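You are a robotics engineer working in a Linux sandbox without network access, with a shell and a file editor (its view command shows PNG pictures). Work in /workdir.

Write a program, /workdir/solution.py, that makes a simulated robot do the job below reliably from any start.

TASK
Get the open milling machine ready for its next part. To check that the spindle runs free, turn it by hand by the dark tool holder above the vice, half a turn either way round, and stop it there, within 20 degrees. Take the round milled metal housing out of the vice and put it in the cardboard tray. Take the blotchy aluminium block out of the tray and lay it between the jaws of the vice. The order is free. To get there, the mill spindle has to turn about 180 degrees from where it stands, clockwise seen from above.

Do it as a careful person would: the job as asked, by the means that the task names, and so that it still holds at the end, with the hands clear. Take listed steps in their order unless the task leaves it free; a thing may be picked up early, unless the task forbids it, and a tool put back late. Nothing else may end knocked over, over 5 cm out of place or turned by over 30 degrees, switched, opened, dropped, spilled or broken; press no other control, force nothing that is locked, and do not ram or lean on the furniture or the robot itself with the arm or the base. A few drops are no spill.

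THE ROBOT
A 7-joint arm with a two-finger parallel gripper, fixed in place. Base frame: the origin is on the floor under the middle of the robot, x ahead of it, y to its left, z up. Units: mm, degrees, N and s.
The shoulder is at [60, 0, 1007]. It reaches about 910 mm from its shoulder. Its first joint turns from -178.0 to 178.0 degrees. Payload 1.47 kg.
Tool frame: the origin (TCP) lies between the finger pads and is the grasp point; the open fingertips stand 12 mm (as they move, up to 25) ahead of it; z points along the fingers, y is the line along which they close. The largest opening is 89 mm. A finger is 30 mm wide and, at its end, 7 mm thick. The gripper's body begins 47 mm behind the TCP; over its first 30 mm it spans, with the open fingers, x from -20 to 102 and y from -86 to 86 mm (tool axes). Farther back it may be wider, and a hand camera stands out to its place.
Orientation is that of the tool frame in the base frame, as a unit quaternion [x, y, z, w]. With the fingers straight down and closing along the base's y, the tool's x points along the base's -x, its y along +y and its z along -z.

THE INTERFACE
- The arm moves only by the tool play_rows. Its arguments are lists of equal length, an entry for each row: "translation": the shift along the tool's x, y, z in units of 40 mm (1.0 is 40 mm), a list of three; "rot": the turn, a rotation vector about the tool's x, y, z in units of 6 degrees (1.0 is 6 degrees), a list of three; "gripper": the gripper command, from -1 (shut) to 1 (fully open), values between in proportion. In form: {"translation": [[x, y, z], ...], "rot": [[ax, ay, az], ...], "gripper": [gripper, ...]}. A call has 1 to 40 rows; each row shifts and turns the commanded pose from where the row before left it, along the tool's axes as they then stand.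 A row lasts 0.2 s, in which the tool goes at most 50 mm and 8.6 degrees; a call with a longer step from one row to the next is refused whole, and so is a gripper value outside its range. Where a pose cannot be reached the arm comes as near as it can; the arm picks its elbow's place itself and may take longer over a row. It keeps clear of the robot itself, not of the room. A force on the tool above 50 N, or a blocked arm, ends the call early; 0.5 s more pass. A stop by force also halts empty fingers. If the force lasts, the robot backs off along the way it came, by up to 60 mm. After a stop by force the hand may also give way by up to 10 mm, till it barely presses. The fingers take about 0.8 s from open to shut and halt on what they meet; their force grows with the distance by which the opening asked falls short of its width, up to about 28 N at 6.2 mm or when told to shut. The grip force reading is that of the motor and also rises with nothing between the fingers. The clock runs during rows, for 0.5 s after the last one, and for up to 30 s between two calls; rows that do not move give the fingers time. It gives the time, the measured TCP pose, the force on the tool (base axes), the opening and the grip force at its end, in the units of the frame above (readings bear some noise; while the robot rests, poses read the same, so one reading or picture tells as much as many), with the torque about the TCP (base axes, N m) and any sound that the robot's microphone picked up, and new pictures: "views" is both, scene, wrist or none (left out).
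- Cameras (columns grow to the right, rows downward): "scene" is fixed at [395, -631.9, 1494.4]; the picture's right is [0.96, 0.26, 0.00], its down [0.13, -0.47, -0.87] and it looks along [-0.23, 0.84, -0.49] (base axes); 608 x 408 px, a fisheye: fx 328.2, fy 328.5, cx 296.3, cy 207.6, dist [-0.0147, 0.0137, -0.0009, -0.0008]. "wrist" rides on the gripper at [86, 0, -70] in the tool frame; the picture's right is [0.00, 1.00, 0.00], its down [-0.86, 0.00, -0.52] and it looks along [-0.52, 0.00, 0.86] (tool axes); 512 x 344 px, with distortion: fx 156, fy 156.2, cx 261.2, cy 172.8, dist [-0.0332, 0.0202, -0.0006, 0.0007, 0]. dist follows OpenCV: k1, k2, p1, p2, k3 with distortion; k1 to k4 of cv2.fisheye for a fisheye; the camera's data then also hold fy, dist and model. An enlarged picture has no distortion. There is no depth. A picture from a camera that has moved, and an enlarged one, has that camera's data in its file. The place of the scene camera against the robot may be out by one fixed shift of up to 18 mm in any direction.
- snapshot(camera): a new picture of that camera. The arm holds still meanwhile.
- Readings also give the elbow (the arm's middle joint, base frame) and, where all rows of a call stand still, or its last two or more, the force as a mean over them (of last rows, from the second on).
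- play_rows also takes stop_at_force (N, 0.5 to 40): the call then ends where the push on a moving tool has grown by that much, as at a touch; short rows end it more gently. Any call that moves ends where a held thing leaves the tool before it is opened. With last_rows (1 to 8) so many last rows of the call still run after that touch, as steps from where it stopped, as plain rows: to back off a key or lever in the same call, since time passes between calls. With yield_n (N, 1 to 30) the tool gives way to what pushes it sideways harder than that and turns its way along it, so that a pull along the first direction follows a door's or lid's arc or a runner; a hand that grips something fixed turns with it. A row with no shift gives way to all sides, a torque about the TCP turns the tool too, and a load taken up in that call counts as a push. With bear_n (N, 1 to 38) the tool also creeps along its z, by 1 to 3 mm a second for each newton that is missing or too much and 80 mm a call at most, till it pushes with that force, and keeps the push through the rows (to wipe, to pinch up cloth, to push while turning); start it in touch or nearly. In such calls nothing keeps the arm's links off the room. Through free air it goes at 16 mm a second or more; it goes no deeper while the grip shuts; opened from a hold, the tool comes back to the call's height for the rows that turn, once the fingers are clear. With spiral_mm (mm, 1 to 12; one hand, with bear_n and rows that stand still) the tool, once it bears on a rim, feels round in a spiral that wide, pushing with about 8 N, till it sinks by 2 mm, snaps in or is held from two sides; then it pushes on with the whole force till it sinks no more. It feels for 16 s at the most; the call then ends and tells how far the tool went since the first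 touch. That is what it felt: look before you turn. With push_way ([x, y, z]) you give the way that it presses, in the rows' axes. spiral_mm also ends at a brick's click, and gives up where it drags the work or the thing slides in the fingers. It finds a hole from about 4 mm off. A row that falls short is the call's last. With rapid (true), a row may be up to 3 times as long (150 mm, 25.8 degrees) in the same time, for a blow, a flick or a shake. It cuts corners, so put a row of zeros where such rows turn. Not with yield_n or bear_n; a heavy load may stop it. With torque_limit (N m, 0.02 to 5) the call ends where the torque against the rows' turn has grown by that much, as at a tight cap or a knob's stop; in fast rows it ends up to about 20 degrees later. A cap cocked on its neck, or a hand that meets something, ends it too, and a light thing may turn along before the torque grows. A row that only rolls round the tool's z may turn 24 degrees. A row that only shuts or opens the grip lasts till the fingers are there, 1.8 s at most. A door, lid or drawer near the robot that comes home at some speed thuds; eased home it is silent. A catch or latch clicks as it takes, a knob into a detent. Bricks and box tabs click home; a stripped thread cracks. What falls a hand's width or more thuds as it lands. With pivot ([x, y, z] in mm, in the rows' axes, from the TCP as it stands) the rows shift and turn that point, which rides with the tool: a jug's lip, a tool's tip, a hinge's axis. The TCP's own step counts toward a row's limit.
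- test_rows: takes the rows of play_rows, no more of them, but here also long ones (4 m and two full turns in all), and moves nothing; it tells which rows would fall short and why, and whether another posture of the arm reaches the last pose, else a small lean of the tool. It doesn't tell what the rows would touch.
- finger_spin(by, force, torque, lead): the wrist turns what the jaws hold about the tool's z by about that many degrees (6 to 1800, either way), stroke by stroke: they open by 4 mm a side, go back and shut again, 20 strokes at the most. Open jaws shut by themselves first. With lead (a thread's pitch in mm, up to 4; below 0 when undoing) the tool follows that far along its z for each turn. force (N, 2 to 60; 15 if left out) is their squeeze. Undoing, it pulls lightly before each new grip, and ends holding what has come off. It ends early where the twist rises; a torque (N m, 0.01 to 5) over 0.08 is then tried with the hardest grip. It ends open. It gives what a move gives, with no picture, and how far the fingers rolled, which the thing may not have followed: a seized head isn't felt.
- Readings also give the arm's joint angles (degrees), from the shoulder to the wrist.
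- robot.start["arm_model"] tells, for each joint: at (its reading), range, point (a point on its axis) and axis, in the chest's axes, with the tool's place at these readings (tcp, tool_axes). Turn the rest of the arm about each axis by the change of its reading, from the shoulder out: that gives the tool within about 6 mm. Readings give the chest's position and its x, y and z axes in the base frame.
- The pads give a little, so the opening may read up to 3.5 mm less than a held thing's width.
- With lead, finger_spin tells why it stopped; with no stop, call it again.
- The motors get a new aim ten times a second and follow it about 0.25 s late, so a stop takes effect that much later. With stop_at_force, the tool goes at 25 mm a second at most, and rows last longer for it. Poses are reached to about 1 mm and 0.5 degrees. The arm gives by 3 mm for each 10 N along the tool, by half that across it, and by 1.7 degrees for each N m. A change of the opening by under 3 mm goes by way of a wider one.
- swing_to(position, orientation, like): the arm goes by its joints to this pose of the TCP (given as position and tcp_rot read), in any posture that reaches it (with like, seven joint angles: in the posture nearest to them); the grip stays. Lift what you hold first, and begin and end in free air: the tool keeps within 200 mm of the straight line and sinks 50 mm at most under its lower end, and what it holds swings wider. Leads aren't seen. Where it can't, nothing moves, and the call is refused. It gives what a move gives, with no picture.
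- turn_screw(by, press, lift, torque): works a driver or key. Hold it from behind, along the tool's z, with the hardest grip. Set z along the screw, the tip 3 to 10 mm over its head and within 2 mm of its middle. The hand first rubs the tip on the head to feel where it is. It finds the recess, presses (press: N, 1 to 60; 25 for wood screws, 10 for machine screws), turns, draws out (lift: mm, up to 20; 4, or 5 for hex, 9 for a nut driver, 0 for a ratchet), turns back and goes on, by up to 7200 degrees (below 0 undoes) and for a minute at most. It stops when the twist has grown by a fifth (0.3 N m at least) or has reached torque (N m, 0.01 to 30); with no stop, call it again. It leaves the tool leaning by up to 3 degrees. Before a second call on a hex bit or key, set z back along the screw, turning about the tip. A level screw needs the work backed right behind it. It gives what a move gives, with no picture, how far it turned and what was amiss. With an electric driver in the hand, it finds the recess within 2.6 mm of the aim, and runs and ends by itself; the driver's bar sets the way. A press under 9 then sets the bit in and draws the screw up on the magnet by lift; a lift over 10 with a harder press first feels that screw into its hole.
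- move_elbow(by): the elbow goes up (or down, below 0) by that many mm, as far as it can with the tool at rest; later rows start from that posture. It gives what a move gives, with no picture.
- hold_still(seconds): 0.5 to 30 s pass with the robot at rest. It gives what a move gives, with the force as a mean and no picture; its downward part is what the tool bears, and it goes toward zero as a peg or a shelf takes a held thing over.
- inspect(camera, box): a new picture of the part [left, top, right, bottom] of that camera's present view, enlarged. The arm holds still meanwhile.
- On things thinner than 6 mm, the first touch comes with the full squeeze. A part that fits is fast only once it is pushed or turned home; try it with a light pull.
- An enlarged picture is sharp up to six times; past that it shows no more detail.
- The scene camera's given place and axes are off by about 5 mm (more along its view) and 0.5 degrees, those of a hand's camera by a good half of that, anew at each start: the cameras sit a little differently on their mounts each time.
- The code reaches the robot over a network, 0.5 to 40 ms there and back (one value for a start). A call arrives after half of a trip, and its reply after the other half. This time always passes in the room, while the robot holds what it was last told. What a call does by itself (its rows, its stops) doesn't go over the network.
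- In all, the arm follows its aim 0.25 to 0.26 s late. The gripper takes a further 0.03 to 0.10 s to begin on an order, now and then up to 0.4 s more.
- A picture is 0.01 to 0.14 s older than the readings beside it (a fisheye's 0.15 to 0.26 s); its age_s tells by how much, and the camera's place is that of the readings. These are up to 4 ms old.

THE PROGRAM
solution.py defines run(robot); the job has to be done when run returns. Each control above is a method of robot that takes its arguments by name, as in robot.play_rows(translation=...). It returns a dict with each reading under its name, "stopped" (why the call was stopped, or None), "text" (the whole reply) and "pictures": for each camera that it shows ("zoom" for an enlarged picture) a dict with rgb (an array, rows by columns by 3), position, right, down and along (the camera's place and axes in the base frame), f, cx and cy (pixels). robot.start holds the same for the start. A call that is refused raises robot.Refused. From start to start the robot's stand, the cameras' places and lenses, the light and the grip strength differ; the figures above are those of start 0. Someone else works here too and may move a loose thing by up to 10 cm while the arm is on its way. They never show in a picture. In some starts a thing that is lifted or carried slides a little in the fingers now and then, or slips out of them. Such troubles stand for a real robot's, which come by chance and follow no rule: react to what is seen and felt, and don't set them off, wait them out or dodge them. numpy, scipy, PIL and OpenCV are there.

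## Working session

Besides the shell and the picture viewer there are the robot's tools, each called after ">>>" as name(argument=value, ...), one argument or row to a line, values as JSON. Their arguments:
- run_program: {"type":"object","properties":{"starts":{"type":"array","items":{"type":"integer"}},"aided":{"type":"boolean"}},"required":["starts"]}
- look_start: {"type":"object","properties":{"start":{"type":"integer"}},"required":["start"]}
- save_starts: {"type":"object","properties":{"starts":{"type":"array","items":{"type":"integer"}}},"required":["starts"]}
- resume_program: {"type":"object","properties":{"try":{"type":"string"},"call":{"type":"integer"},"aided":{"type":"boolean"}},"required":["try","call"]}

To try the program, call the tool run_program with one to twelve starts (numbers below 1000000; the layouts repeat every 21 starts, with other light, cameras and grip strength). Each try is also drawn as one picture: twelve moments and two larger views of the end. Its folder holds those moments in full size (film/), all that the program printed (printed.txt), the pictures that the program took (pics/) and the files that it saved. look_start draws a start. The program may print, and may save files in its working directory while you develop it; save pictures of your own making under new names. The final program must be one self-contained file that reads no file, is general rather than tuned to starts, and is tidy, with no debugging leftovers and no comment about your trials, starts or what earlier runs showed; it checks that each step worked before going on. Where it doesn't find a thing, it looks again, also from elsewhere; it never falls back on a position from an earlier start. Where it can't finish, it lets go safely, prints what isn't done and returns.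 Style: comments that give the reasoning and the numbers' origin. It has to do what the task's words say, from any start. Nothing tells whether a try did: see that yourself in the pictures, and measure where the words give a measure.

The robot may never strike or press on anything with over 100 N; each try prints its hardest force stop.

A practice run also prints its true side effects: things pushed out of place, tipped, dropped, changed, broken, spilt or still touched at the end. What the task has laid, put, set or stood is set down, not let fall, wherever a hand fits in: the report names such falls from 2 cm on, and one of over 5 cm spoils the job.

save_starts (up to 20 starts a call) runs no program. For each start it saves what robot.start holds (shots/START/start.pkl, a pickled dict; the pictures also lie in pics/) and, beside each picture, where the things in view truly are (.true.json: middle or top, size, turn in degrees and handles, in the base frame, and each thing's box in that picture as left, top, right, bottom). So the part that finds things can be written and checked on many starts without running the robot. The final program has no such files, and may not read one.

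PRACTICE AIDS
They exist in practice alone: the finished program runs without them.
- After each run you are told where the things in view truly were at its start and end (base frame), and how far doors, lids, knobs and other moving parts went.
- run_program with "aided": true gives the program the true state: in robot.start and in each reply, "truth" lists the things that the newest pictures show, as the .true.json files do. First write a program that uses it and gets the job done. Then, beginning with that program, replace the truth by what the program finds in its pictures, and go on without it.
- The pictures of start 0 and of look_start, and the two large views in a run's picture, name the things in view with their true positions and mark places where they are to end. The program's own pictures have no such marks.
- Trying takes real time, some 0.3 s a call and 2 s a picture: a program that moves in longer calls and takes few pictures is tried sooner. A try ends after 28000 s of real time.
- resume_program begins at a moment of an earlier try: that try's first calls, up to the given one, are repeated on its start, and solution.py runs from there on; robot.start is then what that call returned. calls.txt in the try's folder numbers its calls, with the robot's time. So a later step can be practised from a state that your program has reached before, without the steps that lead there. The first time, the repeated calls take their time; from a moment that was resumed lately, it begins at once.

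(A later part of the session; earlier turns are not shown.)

```bash
cd /workdir && cat src/a_head.py src/b_vice.py
```

```text
"""Get the milling machine ready: turn the spindle, unload the vice, load it.

Everything is found with the hand camera.  Lengths are in mm and angles in
degrees, in the base frame unless said otherwise.  The sizes below describe the
things themselves and serve to recognise them; no place is assumed.
"""
from contextlib import suppress
from dataclasses import dataclass
from itertools import combinations, product

import cv2
import numpy as np
from scipy import fft, ndimage
from scipy.optimize import least_squares
from scipy.spatial.transform import Rotation

UP = np.array([0.0, 0.0, 1.0])

# The vice, in its own frame: origin on the bed midway between the jaws, first
# axis from the fixed jaw to the moving one, second axis to the left.
JAW_GAP, JAW_WIDTH, JAW_HEIGHT = 70.0, 100.0, 10.0
FIXED_JAW_DEPTH, MOVING_JAW_DEPTH = 36.0, 42.0
SCREW_SPACING, SCREW_RADIUS = 60.0, 4.5     # two dark hex sockets in the fixed jaw
SCREW_SETBACK = 52.0                        # from the middle of the gap
WORK_HEIGHTS = (820.0, 1060.0)              # range in which a work surface is sought

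TRAY_WIDTH, TRAY_DEPTH = 200.0, 49.0       # inside
CUTTER_RADIUS, FLUTES, FLUTE_LEAD = 5.0, 3, 54.4    # a 30 degree helix advances 54.4 mm a turn
NUT_RADIUS, NUT_GRIP_HEIGHT = 20.0, 15.0    # the tool holder's lowest ring, 25 mm high
FAINT_EDGE = 0.05                           # an edge changes the brightness by 5 % a mm or more
SURE_FIT = 0.8                              # chance lines never follow this share of a part's outline
LEAST_NOVELTY = 0.15                        # share of changed pixels; grain and glints stay mostly below it


class Trouble(Exception):
    """A step that cannot be completed."""


class Slipped(Trouble):
    """The part has left the fingers."""


# ---------------------------------------------------------------- geometry

def heading(azimuth):
    """Level unit vector that points towards an azimuth."""
    a = np.radians(azimuth)
    return np.array([np.cos(a), np.sin(a), 0.0])


def azimuth_of(vector):
    return float(np.degrees(np.arctan2(vector[1], vector[0])))


def wrap(angle, period=360.0):
    return (angle + period / 2) % period - period / 2


def turn(rotation_vector):
    """Rotation matrix of a rotation vector in degrees."""
    return Rotation.from_rotvec(rotation_vector, degrees=True).as_matrix()


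def turn_between(first, second):
    """Rotation vector (degrees, in the first frame's axes) from one frame to another."""
    return Rotation.from_matrix(first.T @ second).as_rotvec(degrees=True)


def pointing(azimuth, lean):
    """Tool axes: fingers leaning from straight down towards an azimuth, camera on top."""
    c, s = np.cos(np.radians(lean)), np.sin(np.radians(lean))
    x, z = heading(azimuth) * c + UP * s, heading(azimuth) * s - UP * c
    return np.column_stack([x, np.cross(z, x), z])


@dataclass
class Frame:
    """A place with a set of axes."""
    origin: np.ndarray
    axes: np.ndarray

    @classmethod
    def level(cls, origin, azimuth):
        return cls(np.array(origin, float), turn(UP * azimuth))

    @property
    def azimuth(self):
        return azimuth_of(self.axes[:, 0])

    def at(self, *local):
        """Base coordinates of one point given as x, y, z or of an array of points."""
        local = np.asarray(local if len(local) == 3 else local[0], float)
        return self.origin + local @ self.axes.T

    def local(self, points):
        return (np.asarray(points, float) - self.origin) @ self.axes

    def relative(self, other):
        """Another frame as this one sees it."""
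        return Frame(self.local(other.origin), self.axes.T @ other.axes)

    def moved(self, shift):
        return Frame(self.origin + shift, self.axes)

    def at_height(self, height):
        return self.moved(UP * (height - self.origin[2]))

    def swung(self, centre, angle):
        """The frame turned about the upright line through a point."""
        return Frame(centre + turn(UP * angle) @ (self.origin - centre), turn(UP * angle) @ self.axes)


# ---------------------------------------------------------------- pictures

class View:
    """A picture with its camera, corrected by the mount's error (shift, then turn)."""

    def __init__(self, picture, mount_error=np.zeros(6)):
        self.picture = picture
        self.rgb = picture["rgb"]
        axes = np.column_stack([picture[name] for name in ("right", "down", "along")])
        self.position = np.asarray(picture["position"], float) + axes @ mount_error[:3]
        self.axes = axes @ turn(mount_error[3:])
        self.focal = np.array([picture["f"], picture.get("fy", picture["f"])])
        self.centre = np.array([picture["cx"], picture["cy"]])
        self.dist = np.asarray(picture.get("dist", np.zeros(5)), float)

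    def project(self, points):
        """Pixels of points; those over 70 degrees off the axis land outside the picture."""
        local = (np.asarray(points, float) - self.position) @ self.axes
        seen = local[..., 2] > 0.34 * np.linalg.norm(local, axis=-1)
        x, y = (local[..., i] / np.where(seen, local[..., 2], np.inf) for i in (0, 1))
        k1, k2, p1, p2, k3 = self.dist
        r2 = x * x + y * y
        radial = 1 + r2 * (k1 + r2 * (k2 + r2 * k3))
        bent = np.stack([x * radial + 2 * p1 * x * y + p2 * (r2 + 2 * x * x),
                         y * radial + 2 * p2 * x * y + p1 * (r2 + 2 * y * y)], -1)
        return np.where(seen[..., None], bent * self.focal + self.centre, -1e4)

    def ray(self, pixel):
        ideal = (np.asarray(pixel, float) - self.centre) / self.focal
        x, y = cv2.undistortPoints(ideal.reshape(1, 1, 2), np.eye(3), self.dist).ravel()
        way = self.axes @ [x, y, 1.0]
        return way / np.linalg.norm(way)

    def on_level(self, way, height):
        """Where a line of sight meets the level plane at a height."""
        return self.position + way * (height - self.position[2]) / way[2]

    def sample(self, points, image=None):
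        """Values of an image (the picture by default) at a 2-D array of points; NaN outside."""
        image = np.asarray(self.rgb if image is None else image, np.float32)
        pixels = self.project(points).astype(np.float32)
        values = cv2.remap(image, pixels, None, cv2.INTER_LINEAR, borderMode=cv2.BORDER_REPLICATE)
        size = np.array(image.shape[1::-1])
        values[((pixels < 0) | (pixels > size - 1)).any(-1)] = np.nan
        return values

    def log_colours(self):
        """Logarithms of the colours, in which a contrast is the same in any light."""
        return np.log(self.rgb.astype(np.float32) + 12.0)

    def shade(self):
        return self.log_colours().mean(2)

    def tints(self):
        """Log of red and of green over blue.  Most of the room is grey, so the median is the colour cast."""
        colours = cv2.GaussianBlur(self.log_colours(), (0, 0), 1.0)
        tints = colours[..., :2] - colours[..., 2:]
        return tints - np.median(tints, (0, 1))


class Plan:
    """A square patch of a plane, on which pictures are rectified to true scale."""

    def __init__(self, frame, half, step):
        self.frame, self.step = frame, step
        self.middle = int(half / step)
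        ticks = np.arange(-self.middle, self.middle + 1) * step
        x, y = np.meshgrid(ticks, ticks)
        self.points = frame.at(np.stack([x, y, np.zeros_like(x)], -1))

    def place(self, column, row):
        return self.frame.at((column - self.middle) * self.step, (row - self.middle) * self.step, 0)


def shifted(image, dx, dy):
    """The image's values at an offset from each pixel."""
    move = np.float32([[1, 0, -dx], [0, 1, -dy]])
    return cv2.warpAffine(image, move, image.shape[::-1], borderMode=cv2.BORDER_REPLICATE)


def peaks(score, least, spacing, most):
    """Columns, rows and values of the best local maxima."""
    score = np.nan_to_num(score, nan=-np.inf)
    top = (score >= ndimage.maximum_filter(score, spacing)) & (score > least)
    found = sorted(zip(score[top], *np.nonzero(top)), reverse=True)[:most]
    return [(column, row, value) for value, row, column in found]


# ---------------------------------------------------------------- the vice

def blue_patches(view):
    """Places of blue-grey patches, the likeliest to be the vice's painted body first."""
    rgb = cv2.GaussianBlur(view.rgb.astype(np.float32), (0, 0), 1.5) + 8.0
    blueness = np.log(rgb[..., 2] / rgb[..., 0])
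    blueness -= np.median(blueness)          # most of the room is grey: cancels the colour cast
    labels, count = ndimage.label(blueness > 0.16)
    found = []
    for label in range(1, count + 1):
        rows, columns = np.nonzero(labels == label)
        way = view.ray((columns.mean(), rows.mean()))
        if len(rows) < 20 or way[2] > -0.25:
            continue
        place = view.on_level(way, np.mean(WORK_HEIGHTS))
        distance = np.linalg.norm(place - view.position)
        area = len(rows) * (distance / view.focal[0]) ** 2 * (way @ view.axes[:, 2]) ** 3
        # The body's front shows some 40 cm2 of a dull blue; hoses and screens are more vivid.
        oddness = abs(np.log(area / 4000.0)) + 4 * max(0.0, blueness[rows, columns].mean() - 0.35)
        if distance < 1100 and oddness < 2.5:
            found.append((oddness, place))
    return [place for _, place in sorted(found, key=lambda item: item[0])]


def dark_spots(view, plan):
    """Centres of socket-sized spots that are darker than all their surroundings."""
    shade = cv2.GaussianBlur(view.sample(plan.points, view.shade()), (0, 0), 1.0 / plan.step)
    reach = 1.75 * SCREW_RADIUS / plan.step
    ring = np.min([shifted(shade, *(reach * heading(a)[:2])) for a in range(0, 360, 30)], 0)
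    core = cv2.GaussianBlur(shade, (0, 0), 1.5 / plan.step)
    spots = []
    for column, row, _ in peaks(ring - core, 0.1, int(reach), 30):
        # The centroid of what is darker than halfway gives a fraction of a pixel.
        ys, xs = np.mgrid[-int(reach):int(reach) + 1, -int(reach):int(reach) + 1]
        patch = cv2.getRectSubPix(shade, xs.shape, (float(column), float(row)))
        depth = (ring[row, column] - patch) / (ring[row, column] - core[row, column])
        weight = np.clip(np.nan_to_num(2 * depth - 0.5), 0, 1) * (np.hypot(xs, ys) <= reach)
        if weight.sum() > 0:
            spots.append(plan.place(column + np.average(xs, weights=weight),
                                    row + np.average(ys, weights=weight)))
    return spots


def vice_from_screws(left, right):
    frame = Frame.level((left + right) / 2, azimuth_of(left - right) - 90)
    return Frame(frame.at(SCREW_SETBACK, 0, -JAW_HEIGHT), frame.axes)


def screws_of(vice):
    return vice.at([[-SCREW_SETBACK, side * SCREW_SPACING / 2, JAW_HEIGHT] for side in (1, -1)])


def jaw_is_plain(view, shade, vice):
    """Whether the fixed jaw's top is smooth but for two solid sockets, as lettering and buttons are not."""
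    plan = Plan(Frame(screws_of(vice).mean(0), vice.axes), 45, 0.5)
    values = cv2.GaussianBlur(view.sample(plan.points, shade), (0, 0), 1.2 / plan.step)
    x, y, _ = np.moveaxis(plan.frame.local(plan.points), -1, 0)
    from_socket = np.hypot(x, np.abs(y) - SCREW_SPACING / 2) / SCREW_RADIUS
    top = (x > -13) & (x < 6) & (from_socket > 2)       # a part in the vice may overlap the rest
    roughness = np.percentile(np.nan_to_num(np.hypot(*np.gradient(values, plan.step))[top]), 80)
    contrast = (np.percentile(values[(from_socket > 1.5) & (from_socket < 2)], 20)
                - np.percentile(values[from_socket < 0.5], 80))
    return contrast > 7 * roughness                     # more than the top changes over 7 mm


def jaw_outline_seen(view, shade, vice):
    """The share of the jaws' seven edges that show within 3.5 mm of where they belong."""
    gap, side = JAW_GAP / 2, JAW_WIDTH / 2
    front, back = -gap - FIXED_JAW_DEPTH, gap + MOVING_JAW_DEPTH
    lines = [((x, -side), (x, side), 0) for x in (front, -gap, gap)]
    lines += [((x0, y), (x1, y), 1) for y in (-side, side) for x0, x1 in ((front, -gap), (gap, back))]
    offsets, support = np.arange(-3.5, 3.6, 0.5), []
    for start, end, across in lines:
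        line = np.linspace(vice.at(*start, JAW_HEIGHT), vice.at(*end, JAW_HEIGHT), 16)
        profiles = view.sample(line[:, None] + offsets[:, None] * vice.axes[:, across], shade)
        slopes = np.nan_to_num(np.gradient(profiles, offsets, axis=1))
        support.append(np.abs(np.median(slopes, 0)).max())
    return float(np.mean(np.clip(np.array(support) / FAINT_EDGE, 0, 1)))


def supposed_vices(view, near, half):
    """A vice for each pair of dark spots within half a width of a point.

    Rectified on any level plane, the screws show as two dark spots; their known
    spacing then gives the true height.  The fixed jaw faces the robot.
    """
    for pair in combinations(dark_spots(view, Plan(Frame.level(near, 0), half, half / 250)), 2):
        scale = SCREW_SPACING / max(np.linalg.norm(pair[0] - pair[1]), 1.0)
        left, right = (view.position + (spot - view.position) * scale for spot in pair)
        yield vice_from_screws(*((left, right) if np.cross(right, left)[2] > 0 else (right, left)))


def recognise_vice(view, near):
    """The vice within 200 mm of a point, or None.  From afar all of its jaws must show."""
    shade = view.shade()
    fits = [(jaw_outline_seen(view, shade, vice), vice) for vice in supposed_vices(view, near, 200)
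            if WORK_HEIGHTS[0] < vice.origin[2] < WORK_HEIGHTS[1] and jaw_is_plain(view, shade, vice)]
    seen, vice = max(fits, key=lambda fit: fit[0], default=(0, None))
    return vice if seen > 0.8 else None


def track_vice(view, known):
    """The vice as one more view places it, or None if that is not where it was seen before."""
    shade = view.shade()
    fits = [vice for vice in supposed_vices(view, screws_of(known).mean(0), 90)
            if np.linalg.norm(vice.origin - known.origin) < 40 and abs(wrap(vice.azimuth - known.azimuth)) < 8
            and jaw_outline_seen(view, shade, vice) > 0.6]      # from close by, some edges are out of view
    return min(fits, key=lambda vice: np.linalg.norm(vice.origin - known.origin), default=None)


def calibrate(sightings, vice):
    """Fit the vice's place and the camera mount's error to the screws as seen from several sides."""
    def unpack(x):
        return Frame.level(vice.origin + x[:3], vice.azimuth + x[3]), x[4:]

    def misfit(x):
        frame, error = unpack(x)
        screws, terms = screws_of(frame), []
        for picture, pixels in sightings:
            view = View(picture, error)
            mm_per_pixel = np.linalg.norm(screws[0] - view.position) / view.focal[0]
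            terms.append((view.project(screws) - pixels).ravel() * mm_per_pixel / 0.3)
        # A sighting is good to 0.3 mm; the mount is said to be off by about 3 mm and 0.3 degrees.
        return np.concatenate(terms + [error[:3] / 3.0, error[3:] / 0.3])

    fit = least_squares(misfit, np.zeros(10), loss="soft_l1")
    return *unpack(fit.x), 0.3 * float(np.sqrt(np.mean(fit.fun[:-6] ** 2)))
```

```bash
cd /workdir && cat src/c_parts.py src/d_other.py
```

```text
# ---------------------------------------------------------------- the loose parts

def arc(centre, radius, gap=0.0, depth=0.0):
    """Points and normals on a circle about a place on the first axis; the gap is where lug and cup join."""
    count = int(np.radians(360 - gap) * radius / 2.5)
    angles = gap / 2 + (360 - gap) * (np.arange(count) + 0.5) / count + (180 if centre else 0)
    normals = np.array([heading(a) for a in angles])
    return np.hstack([np.array([centre, 0, -depth]) + radius * normals, normals])


def sides(half_length, half_width, start, end):
    """Points and normals on a rectangle's sides, from start to end mm beyond each corner."""
    rows = []
    for azimuth, distance, half in zip((0, 90, 180, 270), (half_length, half_width) * 2,
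                                       (half_width, half_length) * 2):
        for along in np.arange(half + end, max(half + start, 0), -3.0):
            rows += [np.r_[distance * heading(azimuth) + along * heading(azimuth + way), heading(azimuth)]
                     for way in (90, -90)]
    return np.array(rows)


@dataclass
class Part:
    """A flat part, in a frame whose origin is the middle of its top face."""
    name: str
    height: float
    edges: np.ndarray       # a row of place and normal for each point where an edge shows from above
    blanks: np.ndarray      # the same for points where none should: this rules out chance lines
    symmetry: int           # the least turn that leaves the outline the same
    least_fit: float        # a fit below this is taken for chance
    grip_step: int          # the hand may come from every so many degrees round the part
    grip_width: float       # the width across which it is best held

    @property
    def underside(self):
        return self.edges[:, :3] * [1, 1, 0] - UP * self.height


# The housing is a cup, 50 mm across, with a bore in its floor and a pierced lug on its side.
# Inside it all edges run round the bore.
HOUSING = Part("housing", 17.0,
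               np.vstack([arc(0, 25.2, gap=30), arc(0, 4.9, depth=8.0), arc(34, 7.1, gap=90), arc(34, 4.4)]),
               np.array([np.r_[r * heading(a), heading(a + 90)] for r in range(6, 25, 2) for a in range(r, 360, 20)]),
               symmetry=360, least_fit=0.6, grip_step=10, grip_width=50.4)
# The block is 64 by 56 mm; its top is plain and its edges end at its corners.
BLOCK = Part("block", 19.0, sides(32, 28, -40, -2),
             np.vstack([sides(32, 28, 3, 12)] + [sides(32 - d, 28 - d, -40, 0)[::3] for d in range(4, 24, 3)]),
             symmetry=180, least_fit=0.7, grip_step=90, grip_width=64.0)


def flat(vectors):
    """The first two coordinates as complex numbers."""
    return vectors[:, 0] + 1j * vectors[:, 1]


def edge_field(view, plan):
    """Edges on a plan as complex numbers: the angle is twice the normal's, the size tends to 1."""
    colours = cv2.GaussianBlur(view.sample(plan.points, view.log_colours()), (0, 0), 0.8 / plan.step)
    down, right = np.gradient(colours, plan.step, axis=(0, 1))
    squares = np.nan_to_num(right + 1j * down) ** 2
    return (squares.mean(2) / (np.abs(squares).mean(2) + FAINT_EDGE ** 2)).astype(np.complex64)


def outline_guesses(view, part, near, half, height_range):
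    """Level frames at which a part's outline runs along edges of the picture, the best first."""
    plan = Plan(Frame.level(near, 0), half + 50, 1.0)
    field = edge_field(view, plan)
    spectrum = fft.fft2(field, [fft.next_fast_len(len(field))] * 2)
    marks = np.vstack([part.edges, part.blanks])
    weights = np.r_[np.full(len(part.edges), 1 / len(part.edges)),
                    np.full(len(part.blanks), -0.5 / len(part.blanks))]
    inner = np.linalg.norm(plan.points - near, axis=-1) <= half

    # On the plan, a part that lies nearer to the camera looks larger.  Steps of 3 % in size and
    # 4 degrees in turn keep the outline within the 1 mm or so over which an edge is spread.
    low, high = np.log((view.position[2] - near[2]) / (view.position[2] - np.array(height_range)))
    azimuths, guesses = np.arange(0, part.symmetry, 4), []
    for scale in np.exp(np.linspace(low, high, 2 + int((high - low) / 0.03))):
        matches = []
        for spin in np.exp(1j * np.radians(azimuths)):
            cells = np.round(flat(marks) * spin * scale / plan.step)
            template = np.zeros_like(spectrum)
            np.add.at(template, (cells.imag.astype(int), cells.real.astype(int)),
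                      weights * (flat(marks[:, 3:]) * spin) ** 2)
            matches.append(fft.ifft2(spectrum * fft.fft2(template).conj()).real[:len(field), :len(field)])
        for column, row, value in peaks(np.max(matches, 0) * inner, 0.15, 9, 4):
            origin = view.position + (plan.place(column, row) - view.position) / scale
            azimuth = azimuths[np.argmax([match[row, column] for match in matches])]
            guesses.append((value, Frame.level(origin, azimuth)))
    return [frame for _, frame in sorted(guesses, key=lambda item: -item[0])]


def fit_outline(view, part, frame, outermost):
    """Draw a part's outline onto the nearest edges; gives its frame and how well it fits (up to 1)."""
    colours = cv2.GaussianBlur(view.log_colours(), (0, 0), 1.0)
    for reach in (3.0, 2.5, 2.0, 1.5, 1.2, 1.0, 1.0):
        offsets = np.linspace(-reach, reach, 25)
        points, normals = frame.at(part.edges[:, :3]), part.edges[:, 3:] @ frame.axes.T
        probes = points[:, None] + offsets[:, None] * normals[:, None]
        slope = np.gradient(view.sample(probes, colours), offsets, axis=1)
        slope = np.nan_to_num(np.sqrt((slope ** 2).mean(2)))
        liking = slope * (1 - 0.5 * (offsets / reach) ** 2)
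        if outermost and reach > 1.5:
            crests = slope == ndimage.maximum_filter1d(slope, 3, axis=1, mode="constant", cval=np.inf)
            clear = slope > np.maximum(FAINT_EDGE, 0.4 * slope.max(1, keepdims=True))
            liking = liking + crests * clear * 10 * (offsets + 2 * reach)
        found = np.arange(len(probes)), liking.argmax(1)
        seen = np.clip(slope[found] / FAINT_EDGE - 0.5, 0, 1)

        # Each point belongs in the plane through the camera and the edge found beside it.
        planes = np.cross(probes[found] - view.position, np.cross(frame.axes[:, 2], normals))
        planes /= np.linalg.norm(planes, axis=1, keepdims=True)
        gaps = ((view.position - points) * planes).sum(1)
        weight = seen / (1 + (2 * gaps / reach) ** 2)
        slopes = np.hstack([planes, np.cross(points - frame.origin, planes)]) * weight[:, None]
        # Tilt shows but weakly from above: lying level counts like an edge 12 mm from the middle.
        levelling = 12.0 * np.cross(frame.axes[:, 2], UP)[:2]
        step = np.linalg.lstsq(np.vstack([slopes, 12.0 * np.eye(6)[3:5], 0.05 * np.eye(6)]),
                               np.r_[gaps * weight, levelling, np.zeros(6)], rcond=None)[0]
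        frame = Frame(frame.origin + step[:3], turn(np.degrees(step[3:])) @ frame.axes)

    plan = Plan(frame, 50, 1.0)
    cells = part.blanks[:, 1::-1].T / plan.step + plan.middle
    stray = ndimage.map_coordinates(edge_field(view, plan), cells, order=1) / flat(part.blanks[:, 3:]) ** 2
    fit_outline.parts = seen.mean(), np.mean(np.abs(gaps) < 0.5), np.mean(np.abs(gaps) < 0.8), np.clip(stray.real, 0, 1).mean()  # DEV
    return frame, float(np.mean(seen * (np.abs(gaps) < 0.5)) - np.clip(stray.real, 0, 1).mean())


def find_part(view, part, near, half, height_range):
    """The best frame and its fit for a part with its top within half a width of a point and a range of heights."""
    # A rim has two edges close together, so each guess is also fitted to the outermost ones.
    fits = [fit_outline(view, part, guess, outermost)
            for guess in outline_guesses(view, part, near, half, height_range)[:5] for outermost in (False, True)]
    fits = [fit for fit in fits if height_range[0] - 3 < fit[0].origin[2] < height_range[1] + 3]
    find_part.score = max([fit[1] for fit in fits], default=0)  # DEV
    return max(fits, key=lambda fit: fit[1], default=(None, 0.0))


def change_between(before, after):
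    """Round each pixel, the share that differs from an earlier picture taken from the same pose."""
    # Only detail counts, for the arm's soft shadows come and go.
    old, new = (cv2.GaussianBlur(view.shade(), (0, 0), 0.8) - cv2.GaussianBlur(view.shade(), (0, 0), 12)
                for view in (before, after))
    # Poses repeat to 1 mm and 0.5 degrees, which is 2 pixels; a part is some 20 pixels across.
    excess = np.maximum(new - ndimage.maximum_filter(old, 5), ndimage.minimum_filter(old, 5) - new)
    return cv2.GaussianBlur(np.float32(excess > 1.6 * FAINT_EDGE), (0, 0), 5)


def novelty(changes, points):
    """How surely something has come or gone at a 2-D array of points: it must show in two views."""
    shares = np.sort([np.nan_to_num(view.sample(points, share)) for view, share in changes], 0)
    return np.sqrt(shares[-1] * shares[-2])


# ---------------------------------------------------------------- the tray

@dataclass
class Tray:
    frame: Frame            # origin in the middle of the floor, first axis along it, away from the robot
    length: float           # as far as it was seen

    def holds(self, point):
        along, across, _ = self.frame.local(point)
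        return abs(along) < self.length / 2 and abs(across) < TRAY_WIDTH / 2


def cardboard(view, points):
    """Which of the points show the tray's orange-brown inside."""
    tints = np.nan_to_num(view.sample(points, view.tints()))
    return (tints[..., 0] > 0.42) & (tints[..., 1] > 0.22)


def cardboard_patches(view, height):
    """The places on a level plane covered by the largest cardboard patch and by all of them, or None."""
    plan = Plan(Frame.level([*view.position[:2], height], 0), 2.5 * (view.position[2] - height), 2.0)
    # Buttons, hoses and reflections of the same colour are narrower than 14 mm or under 80 cm2.
    labels, _ = ndimage.label(ndimage.binary_opening(cardboard(view, plan.points), np.ones((7, 7))))
    areas = np.bincount(labels.ravel(), minlength=2)[1:] * plan.step ** 2
    if areas.max() < 8000:
        return None
    return plan.points[labels == areas.argmax() + 1], plan.points[labels > 0]


def find_tray(view, height):
    """The tray in a view from above it, or None; its known width tells the height of its rim."""
    patches = cardboard_patches(view, height)
    if patches is None:
        return None
    centre, (length, width), azimuth = cv2.minAreaRect(patches[0][:, :2].astype(np.float32))
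    if width > length:
        length, width, azimuth = width, length, azimuth + 90
    scale = TRAY_WIDTH / width
    if length < 1.15 * width or not 0.6 < scale < 1.6:
        return None
    outward = azimuth_of(centre)
    strip = Frame.level([*centre, height], outward + wrap(azimuth - outward, 180))
    rim = view.position + (strip.origin - view.position) * scale
    floor = Frame(rim - UP * TRAY_DEPTH, strip.axes)
    # The end walls are white, so the ends seen are the floor's.  The fingers may cut its picture
    # in two: whatever lies in line belongs to it.
    in_line = patches[1][np.abs(strip.local(patches[1])[:, 1]) < 0.4 * width] - view.position
    along = floor.local(view.position + in_line * (floor.origin - view.position)[2] / in_line[0, 2])[:, 0]
    return Tray(Frame(floor.at((along.min() + along.max()) / 2, 0, 0), floor.axes), np.ptp(along))


def free_spot(view, tray):
    """The place on the tray's middle line that lies farthest from whatever is in it, or None."""
    plan = Plan(tray.frame, tray.length / 2, 2.0)
    inside = (np.abs(tray.frame.local(plan.points)[..., 0]) < tray.length / 2 - 4)
    room = ndimage.distance_transform_edt(cardboard(view, plan.points) & inside)[plan.middle] * plan.step
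    # 70 mm all round takes the housing's lug and the open fingers; more is no better than nearness.
    worth = np.minimum(room, 85) - 0.02 * np.linalg.norm(plan.points[plan.middle, :, :2], axis=1)
    return plan.points[plan.middle, worth.argmax()] if room[worth.argmax()] > 70 else None


# ---------------------------------------------------------------- the spindle

@dataclass
class CutterSighting:
    eye: np.ndarray
    way: np.ndarray         # towards where the cutter vanishes behind the tool holder
    turn: float             # counter-clockwise; it repeats with each flute


def sight_cutter(view, near):
    """The golden cutter, sought on an upright plane through a point, or None."""
    facing = heading(azimuth_of(near - view.position))
    plan = Plan(Frame(near, np.column_stack([np.cross(facing, UP), UP, -facing])), 90, 0.25)
    red, green = np.moveaxis(np.nan_to_num(view.sample(plan.points, view.tints())), -1, 0)
    labels, _ = ndimage.label((green > 0.3) & (red < 1.6 * green))     # the coolant nozzle is redder
    pitch = FLUTE_LEAD / FLUTES
    for label, (rows, _) in enumerate(ndimage.find_objects(labels), 1):
        if (rows.stop - rows.start) * plan.step < pitch + 3:
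            continue
        # One pitch of the flutes, from 3 mm below the top: they make the middle line wiggle once.
        depths = np.arange(3, 3 + pitch, plan.step)
        piece = labels[rows.stop - 1 - np.round(depths / plan.step).astype(int)] == label
        if not 0.7 < piece.sum(1).mean() * plan.step / (2 * CUTTER_RADIUS) < 1.4:
            continue
        middles = piece @ np.arange(piece.shape[1]) / piece.sum(1)
        wiggle = np.mean((middles - middles.mean()) * np.exp(-2j * np.pi * depths / pitch))
        top = np.nonzero(labels[:, int(middles.mean())] == label)[0].max()
        way = plan.place(middles.mean(), top) - view.position
        return CutterSighting(view.position, way / np.linalg.norm(way), np.degrees(np.angle(wiggle)) / FLUTES)
    return None


def nut_centre(sightings, near):
    """The middle of the tool holder's nut, on the upright line that the lines of sight meet."""
    across = np.array([heading(azimuth_of(sighting.way) + 90)[:2] for sighting in sightings])
    offsets = [(sighting.eye - near)[:2] @ normal for sighting, normal in zip(sightings, across)]
    # One view gives no distance; a weak pull towards the first guess stands in for it.
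    axis = near[:2] + np.linalg.lstsq(np.vstack([across, 0.03 * np.eye(2)]), np.r_[offsets, 0, 0], rcond=None)[0]
    eye, way = sightings[-1].eye, sightings[-1].way
    lower_edge = eye + way * (np.linalg.norm(axis - eye[:2]) - NUT_RADIUS) / np.linalg.norm(way[:2])
    return np.array([*axis, lower_edge[2] + NUT_GRIP_HEIGHT])
```

```bash
cd /workdir && cat src/e_arm.py src/g_run.py
```

```text
# ---------------------------------------------------------------- the arm

FULL_OPENING = 89.0
LEAN = 30.0                 # at this lean the camera looks straight down and the wrist clears the cutter
CAMERA_AHEAD = 39.0         # of the TCP, at that lean
ROW_TIME, ROW_SHIFT, ROW_TURN = 0.2, 40.0, 6.0      # the units of play_rows
SPEED, TURN_SPEED = 225.0, 38.0                     # a second: 90 % of what a row allows
# Joints 2 to 6 of two postures in one upright plane: drawn in with the hand hanging, and
# with the hand 370 mm out and leaning.  Both keep the hand low, beneath the spindle's head.
TUCKED, READY = (-50, 0, 130, 0, 100), (-45, 0, 140, 0, 55)


def finger_reach(opening):
    """How far the fingertips stand ahead of the TCP: 12 mm when open, 25 mm when nearly shut."""
    return 25.0 - 13.0 * ((opening - 18.0) / (FULL_OPENING - 18.0)) ** 2


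def hand_shape(opening):
    """Points on the hand's surface, in the tool's axes, after the gripper's given sizes."""
    tip = finger_reach(opening)
    fingers = [(x, side * (opening / 2 + thickness), z)
               for z, outer in zip(np.linspace(tip, -47, 12), np.linspace(7, 42, 12))
               for thickness in (0, outer / 2, outer) for x in (-15, -5, 5, 15) for side in (1, -1)]
    body = [(x, y, z) for x in (-20, 40, 102) for y in np.linspace(-86, 86, 9) for z in (-47, -77)]
    wrist = [(*(55 * heading(a)[:2]), z) for a in range(0, 360, 45) for z in range(-100, -340, -30)]
    return np.array(fingers + body + wrist)


class Arm:
    """Moves the hand along paths, takes its pictures and keeps watch over what it carries."""

    def __init__(self, robot):
        self.robot, self.reading = robot, robot.start
        self.opening, self.carrying = FULL_OPENING, False
        self.chest = Frame(np.array(robot.start["chest position"]), np.array(robot.start["chest axes"]).T)
        self.shoulder = self.chest.at(robot.start["arm_model"]["point"][1])
        self.first_picture, self.mount_error = robot.start["pictures"]["wrist"], np.zeros(6)
        camera = View(self.first_picture)
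        self.mount = self.pose.relative(Frame(camera.position, camera.axes))

    @property
    def pose(self):
        axes = Rotation.from_quat(self.reading["tcp_rot"]).as_matrix()
        return Frame(np.array(self.reading["position"], float), axes)

    @property
    def eye(self):
        return self.pose.at(self.mount.at(self.mount_error[:3]))

    @property
    def width(self):
        return self.reading["grip_width"]

    def bearing(self, point):
        return azimuth_of(point - self.shoulder)

    def distance(self, point):
        return np.linalg.norm((point - self.shoulder)[:2])

    def reaches(self, pose):
        """Whether the wrist, 300 mm up the hand, lies within the 635 mm of upper arm and forearm."""
        return 200 < np.linalg.norm(pose.at(0, 0, -300) - self.shoulder) < 625

    def pose_at(self, joints):
        model = self.robot.start["arm_model"]
        position, axes = np.array(model["tcp"]), np.array(model["tool_axes"]).T
        for i in reversed(range(len(joints))):
            axis, point = np.array(model["axis"][i]), np.array(model["point"][i])
            rotation = turn(axis / np.linalg.norm(axis) * (joints[i] - model["at"][i]))
            position, axes = point + rotation @ (position - point), rotation @ axes
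        return Frame(self.chest.at(position), self.chest.axes @ axes)

    def swing(self, bearing, posture, roll=0.0):
        """Go by the joints to a posture, so that the rows that follow begin from a known elbow."""
        joints = np.array([bearing, *posture, roll], float)
        way = [self.pose_at(between) for between in np.linspace(self.reading["joint angles"], joints, 12)]
        heights = [pose.origin[2] for pose in way]
        if max(heights) > max(heights[0], heights[-1]) + 30:
            # Undoing a flipped wrist would sweep the hand up into the spindle: keep to a straight line.
            print('SWING BY ROWS', np.round(self.reading["joint angles"]))  # DEV
            self.move(way[-1])
            return
        self.reading = self.robot.swing_to(position=way[-1].origin.tolist(), like=joints.tolist(),
                                           orientation=Rotation.from_matrix(way[-1].axes).as_quat().tolist())
        if self.reading["stopped"]:
            raise Trouble(f"a swing was stopped: {self.reading['stopped']}")

    def play(self, rows, **options):
        """Run rows of a shift and a turn each; gives why they were stopped, or None."""
        self.reading = self.robot.play_rows(
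            translation=[(shift / ROW_SHIFT).tolist() for shift, _ in rows],
            rot=[(rotation / ROW_TURN).tolist() for _, rotation in rows],
            gripper=[2 * self.opening / FULL_OPENING - 1] * len(rows), **options)
        stopped = self.reading["stopped"]
        if self.carrying and stopped:
            self.reading = self.robot.hold_still(seconds=0.6)      # empty fingers need time to close
        if self.carrying and self.width < 40:                      # either part is 50 mm across or more
            self.carrying = False
            raise Slipped("the part slipped out of the fingers")
        return stopped

    def move(self, *waypoints, speed=SPEED, touch=None):
        """Go straight from one frame to the next.  With touch (N), tells whether something was met."""
        options = {"stop_at_force": touch} if touch else {}
        rows, last = [], self.pose
        # Rows go along the tool's axes, which are good to 0.5 degrees: that is 1 % of the way.
        allowance = 10 + 0.02 * np.linalg.norm(waypoints[-1].origin - last.origin)
        for goal in waypoints:
            shift, rotation = last.local(goal.origin), turn_between(last.axes, goal.axes)
            seconds = max(np.linalg.norm(shift) / speed, np.linalg.norm(rotation) / TURN_SPEED)
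            count = max(1, int(np.ceil(seconds / ROW_TIME)))
            rows += [(shift @ turn(rotation * i / count) / count, rotation / count) for i in range(count)]
            last = goal
        for first in range(0, len(rows), 40):
            stopped = self.play(rows[first:first + 40], **options)
            if stopped and touch:
                return True
            if stopped:
                raise Trouble(f"a move was stopped: {stopped}")
        if np.linalg.norm(self.pose.origin - last.origin) > allowance:
            print('SHORT', np.round(self.pose.origin), np.round(last.origin), len(rows), self.reading['text'][:900])  # DEV
            raise Trouble("a move fell short")
        return False

    def grip(self, opening):
        """Set the fingers (0 shuts them with full force) and wait for them; gives their width."""
        self.opening, self.carrying = opening, False
        self.play([(np.zeros(3), np.zeros(3))] * 3)
        return self.width

    def snapshot(self):
        return View(self.robot.snapshot(camera="wrist")["pictures"]["wrist"], self.mount_error)

    def zoom(self, point, half):
        """An enlarged view that reaches at least half a width round a point."""
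        pose, size = self.pose, np.array(self.first_picture["rgb"].shape[1::-1])
        camera = View(dict(self.first_picture, position=pose.at(self.mount.origin),
                           **dict(zip(("right", "down", "along"), (pose.axes @ self.mount.axes).T))))
        depth = max((point - camera.position) @ camera.axes[:, 2], 1.0)
        reach = size * np.clip(half * camera.focal[1] / depth / size[1], 1 / 12, 1 / 2)    # 6 times at most
        middle = np.clip(camera.project(point), reach, size - reach)
        box = [int(edge) for edge in (*(middle - reach), *(middle + reach))]
        return View(self.robot.inspect(camera="wrist", box=box)["pictures"]["zoom"], self.mount_error)


def run(robot):
    job = Job(robot)
    spindle, housing, block = to_do = ["turning the spindle", "putting the housing in the tray",
                                       "laying the block in the vice"]

    def carry_out(name, step):
        try:
            step()
        except (Trouble, robot.Refused) as trouble:
            print(f"Gave up {name}: {trouble}")
            return False
        if name in to_do:
            to_do.remove(name)
        return True

    if carry_out("finding the vice", lambda: attempt(job.find_bearings, 3)):
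        carry_out(spindle, lambda: attempt(job.turn_spindle, 3))
        if carry_out(housing, job.unload):      # the block only goes into an empty vice
            carry_out(block, job.load)
        carry_out("drawing back", job.withdraw)
    print("Not done: " + "; ".join(to_do) if to_do else "The machine is ready.")
    print(job.arm.reading['time'])  # DEV
```

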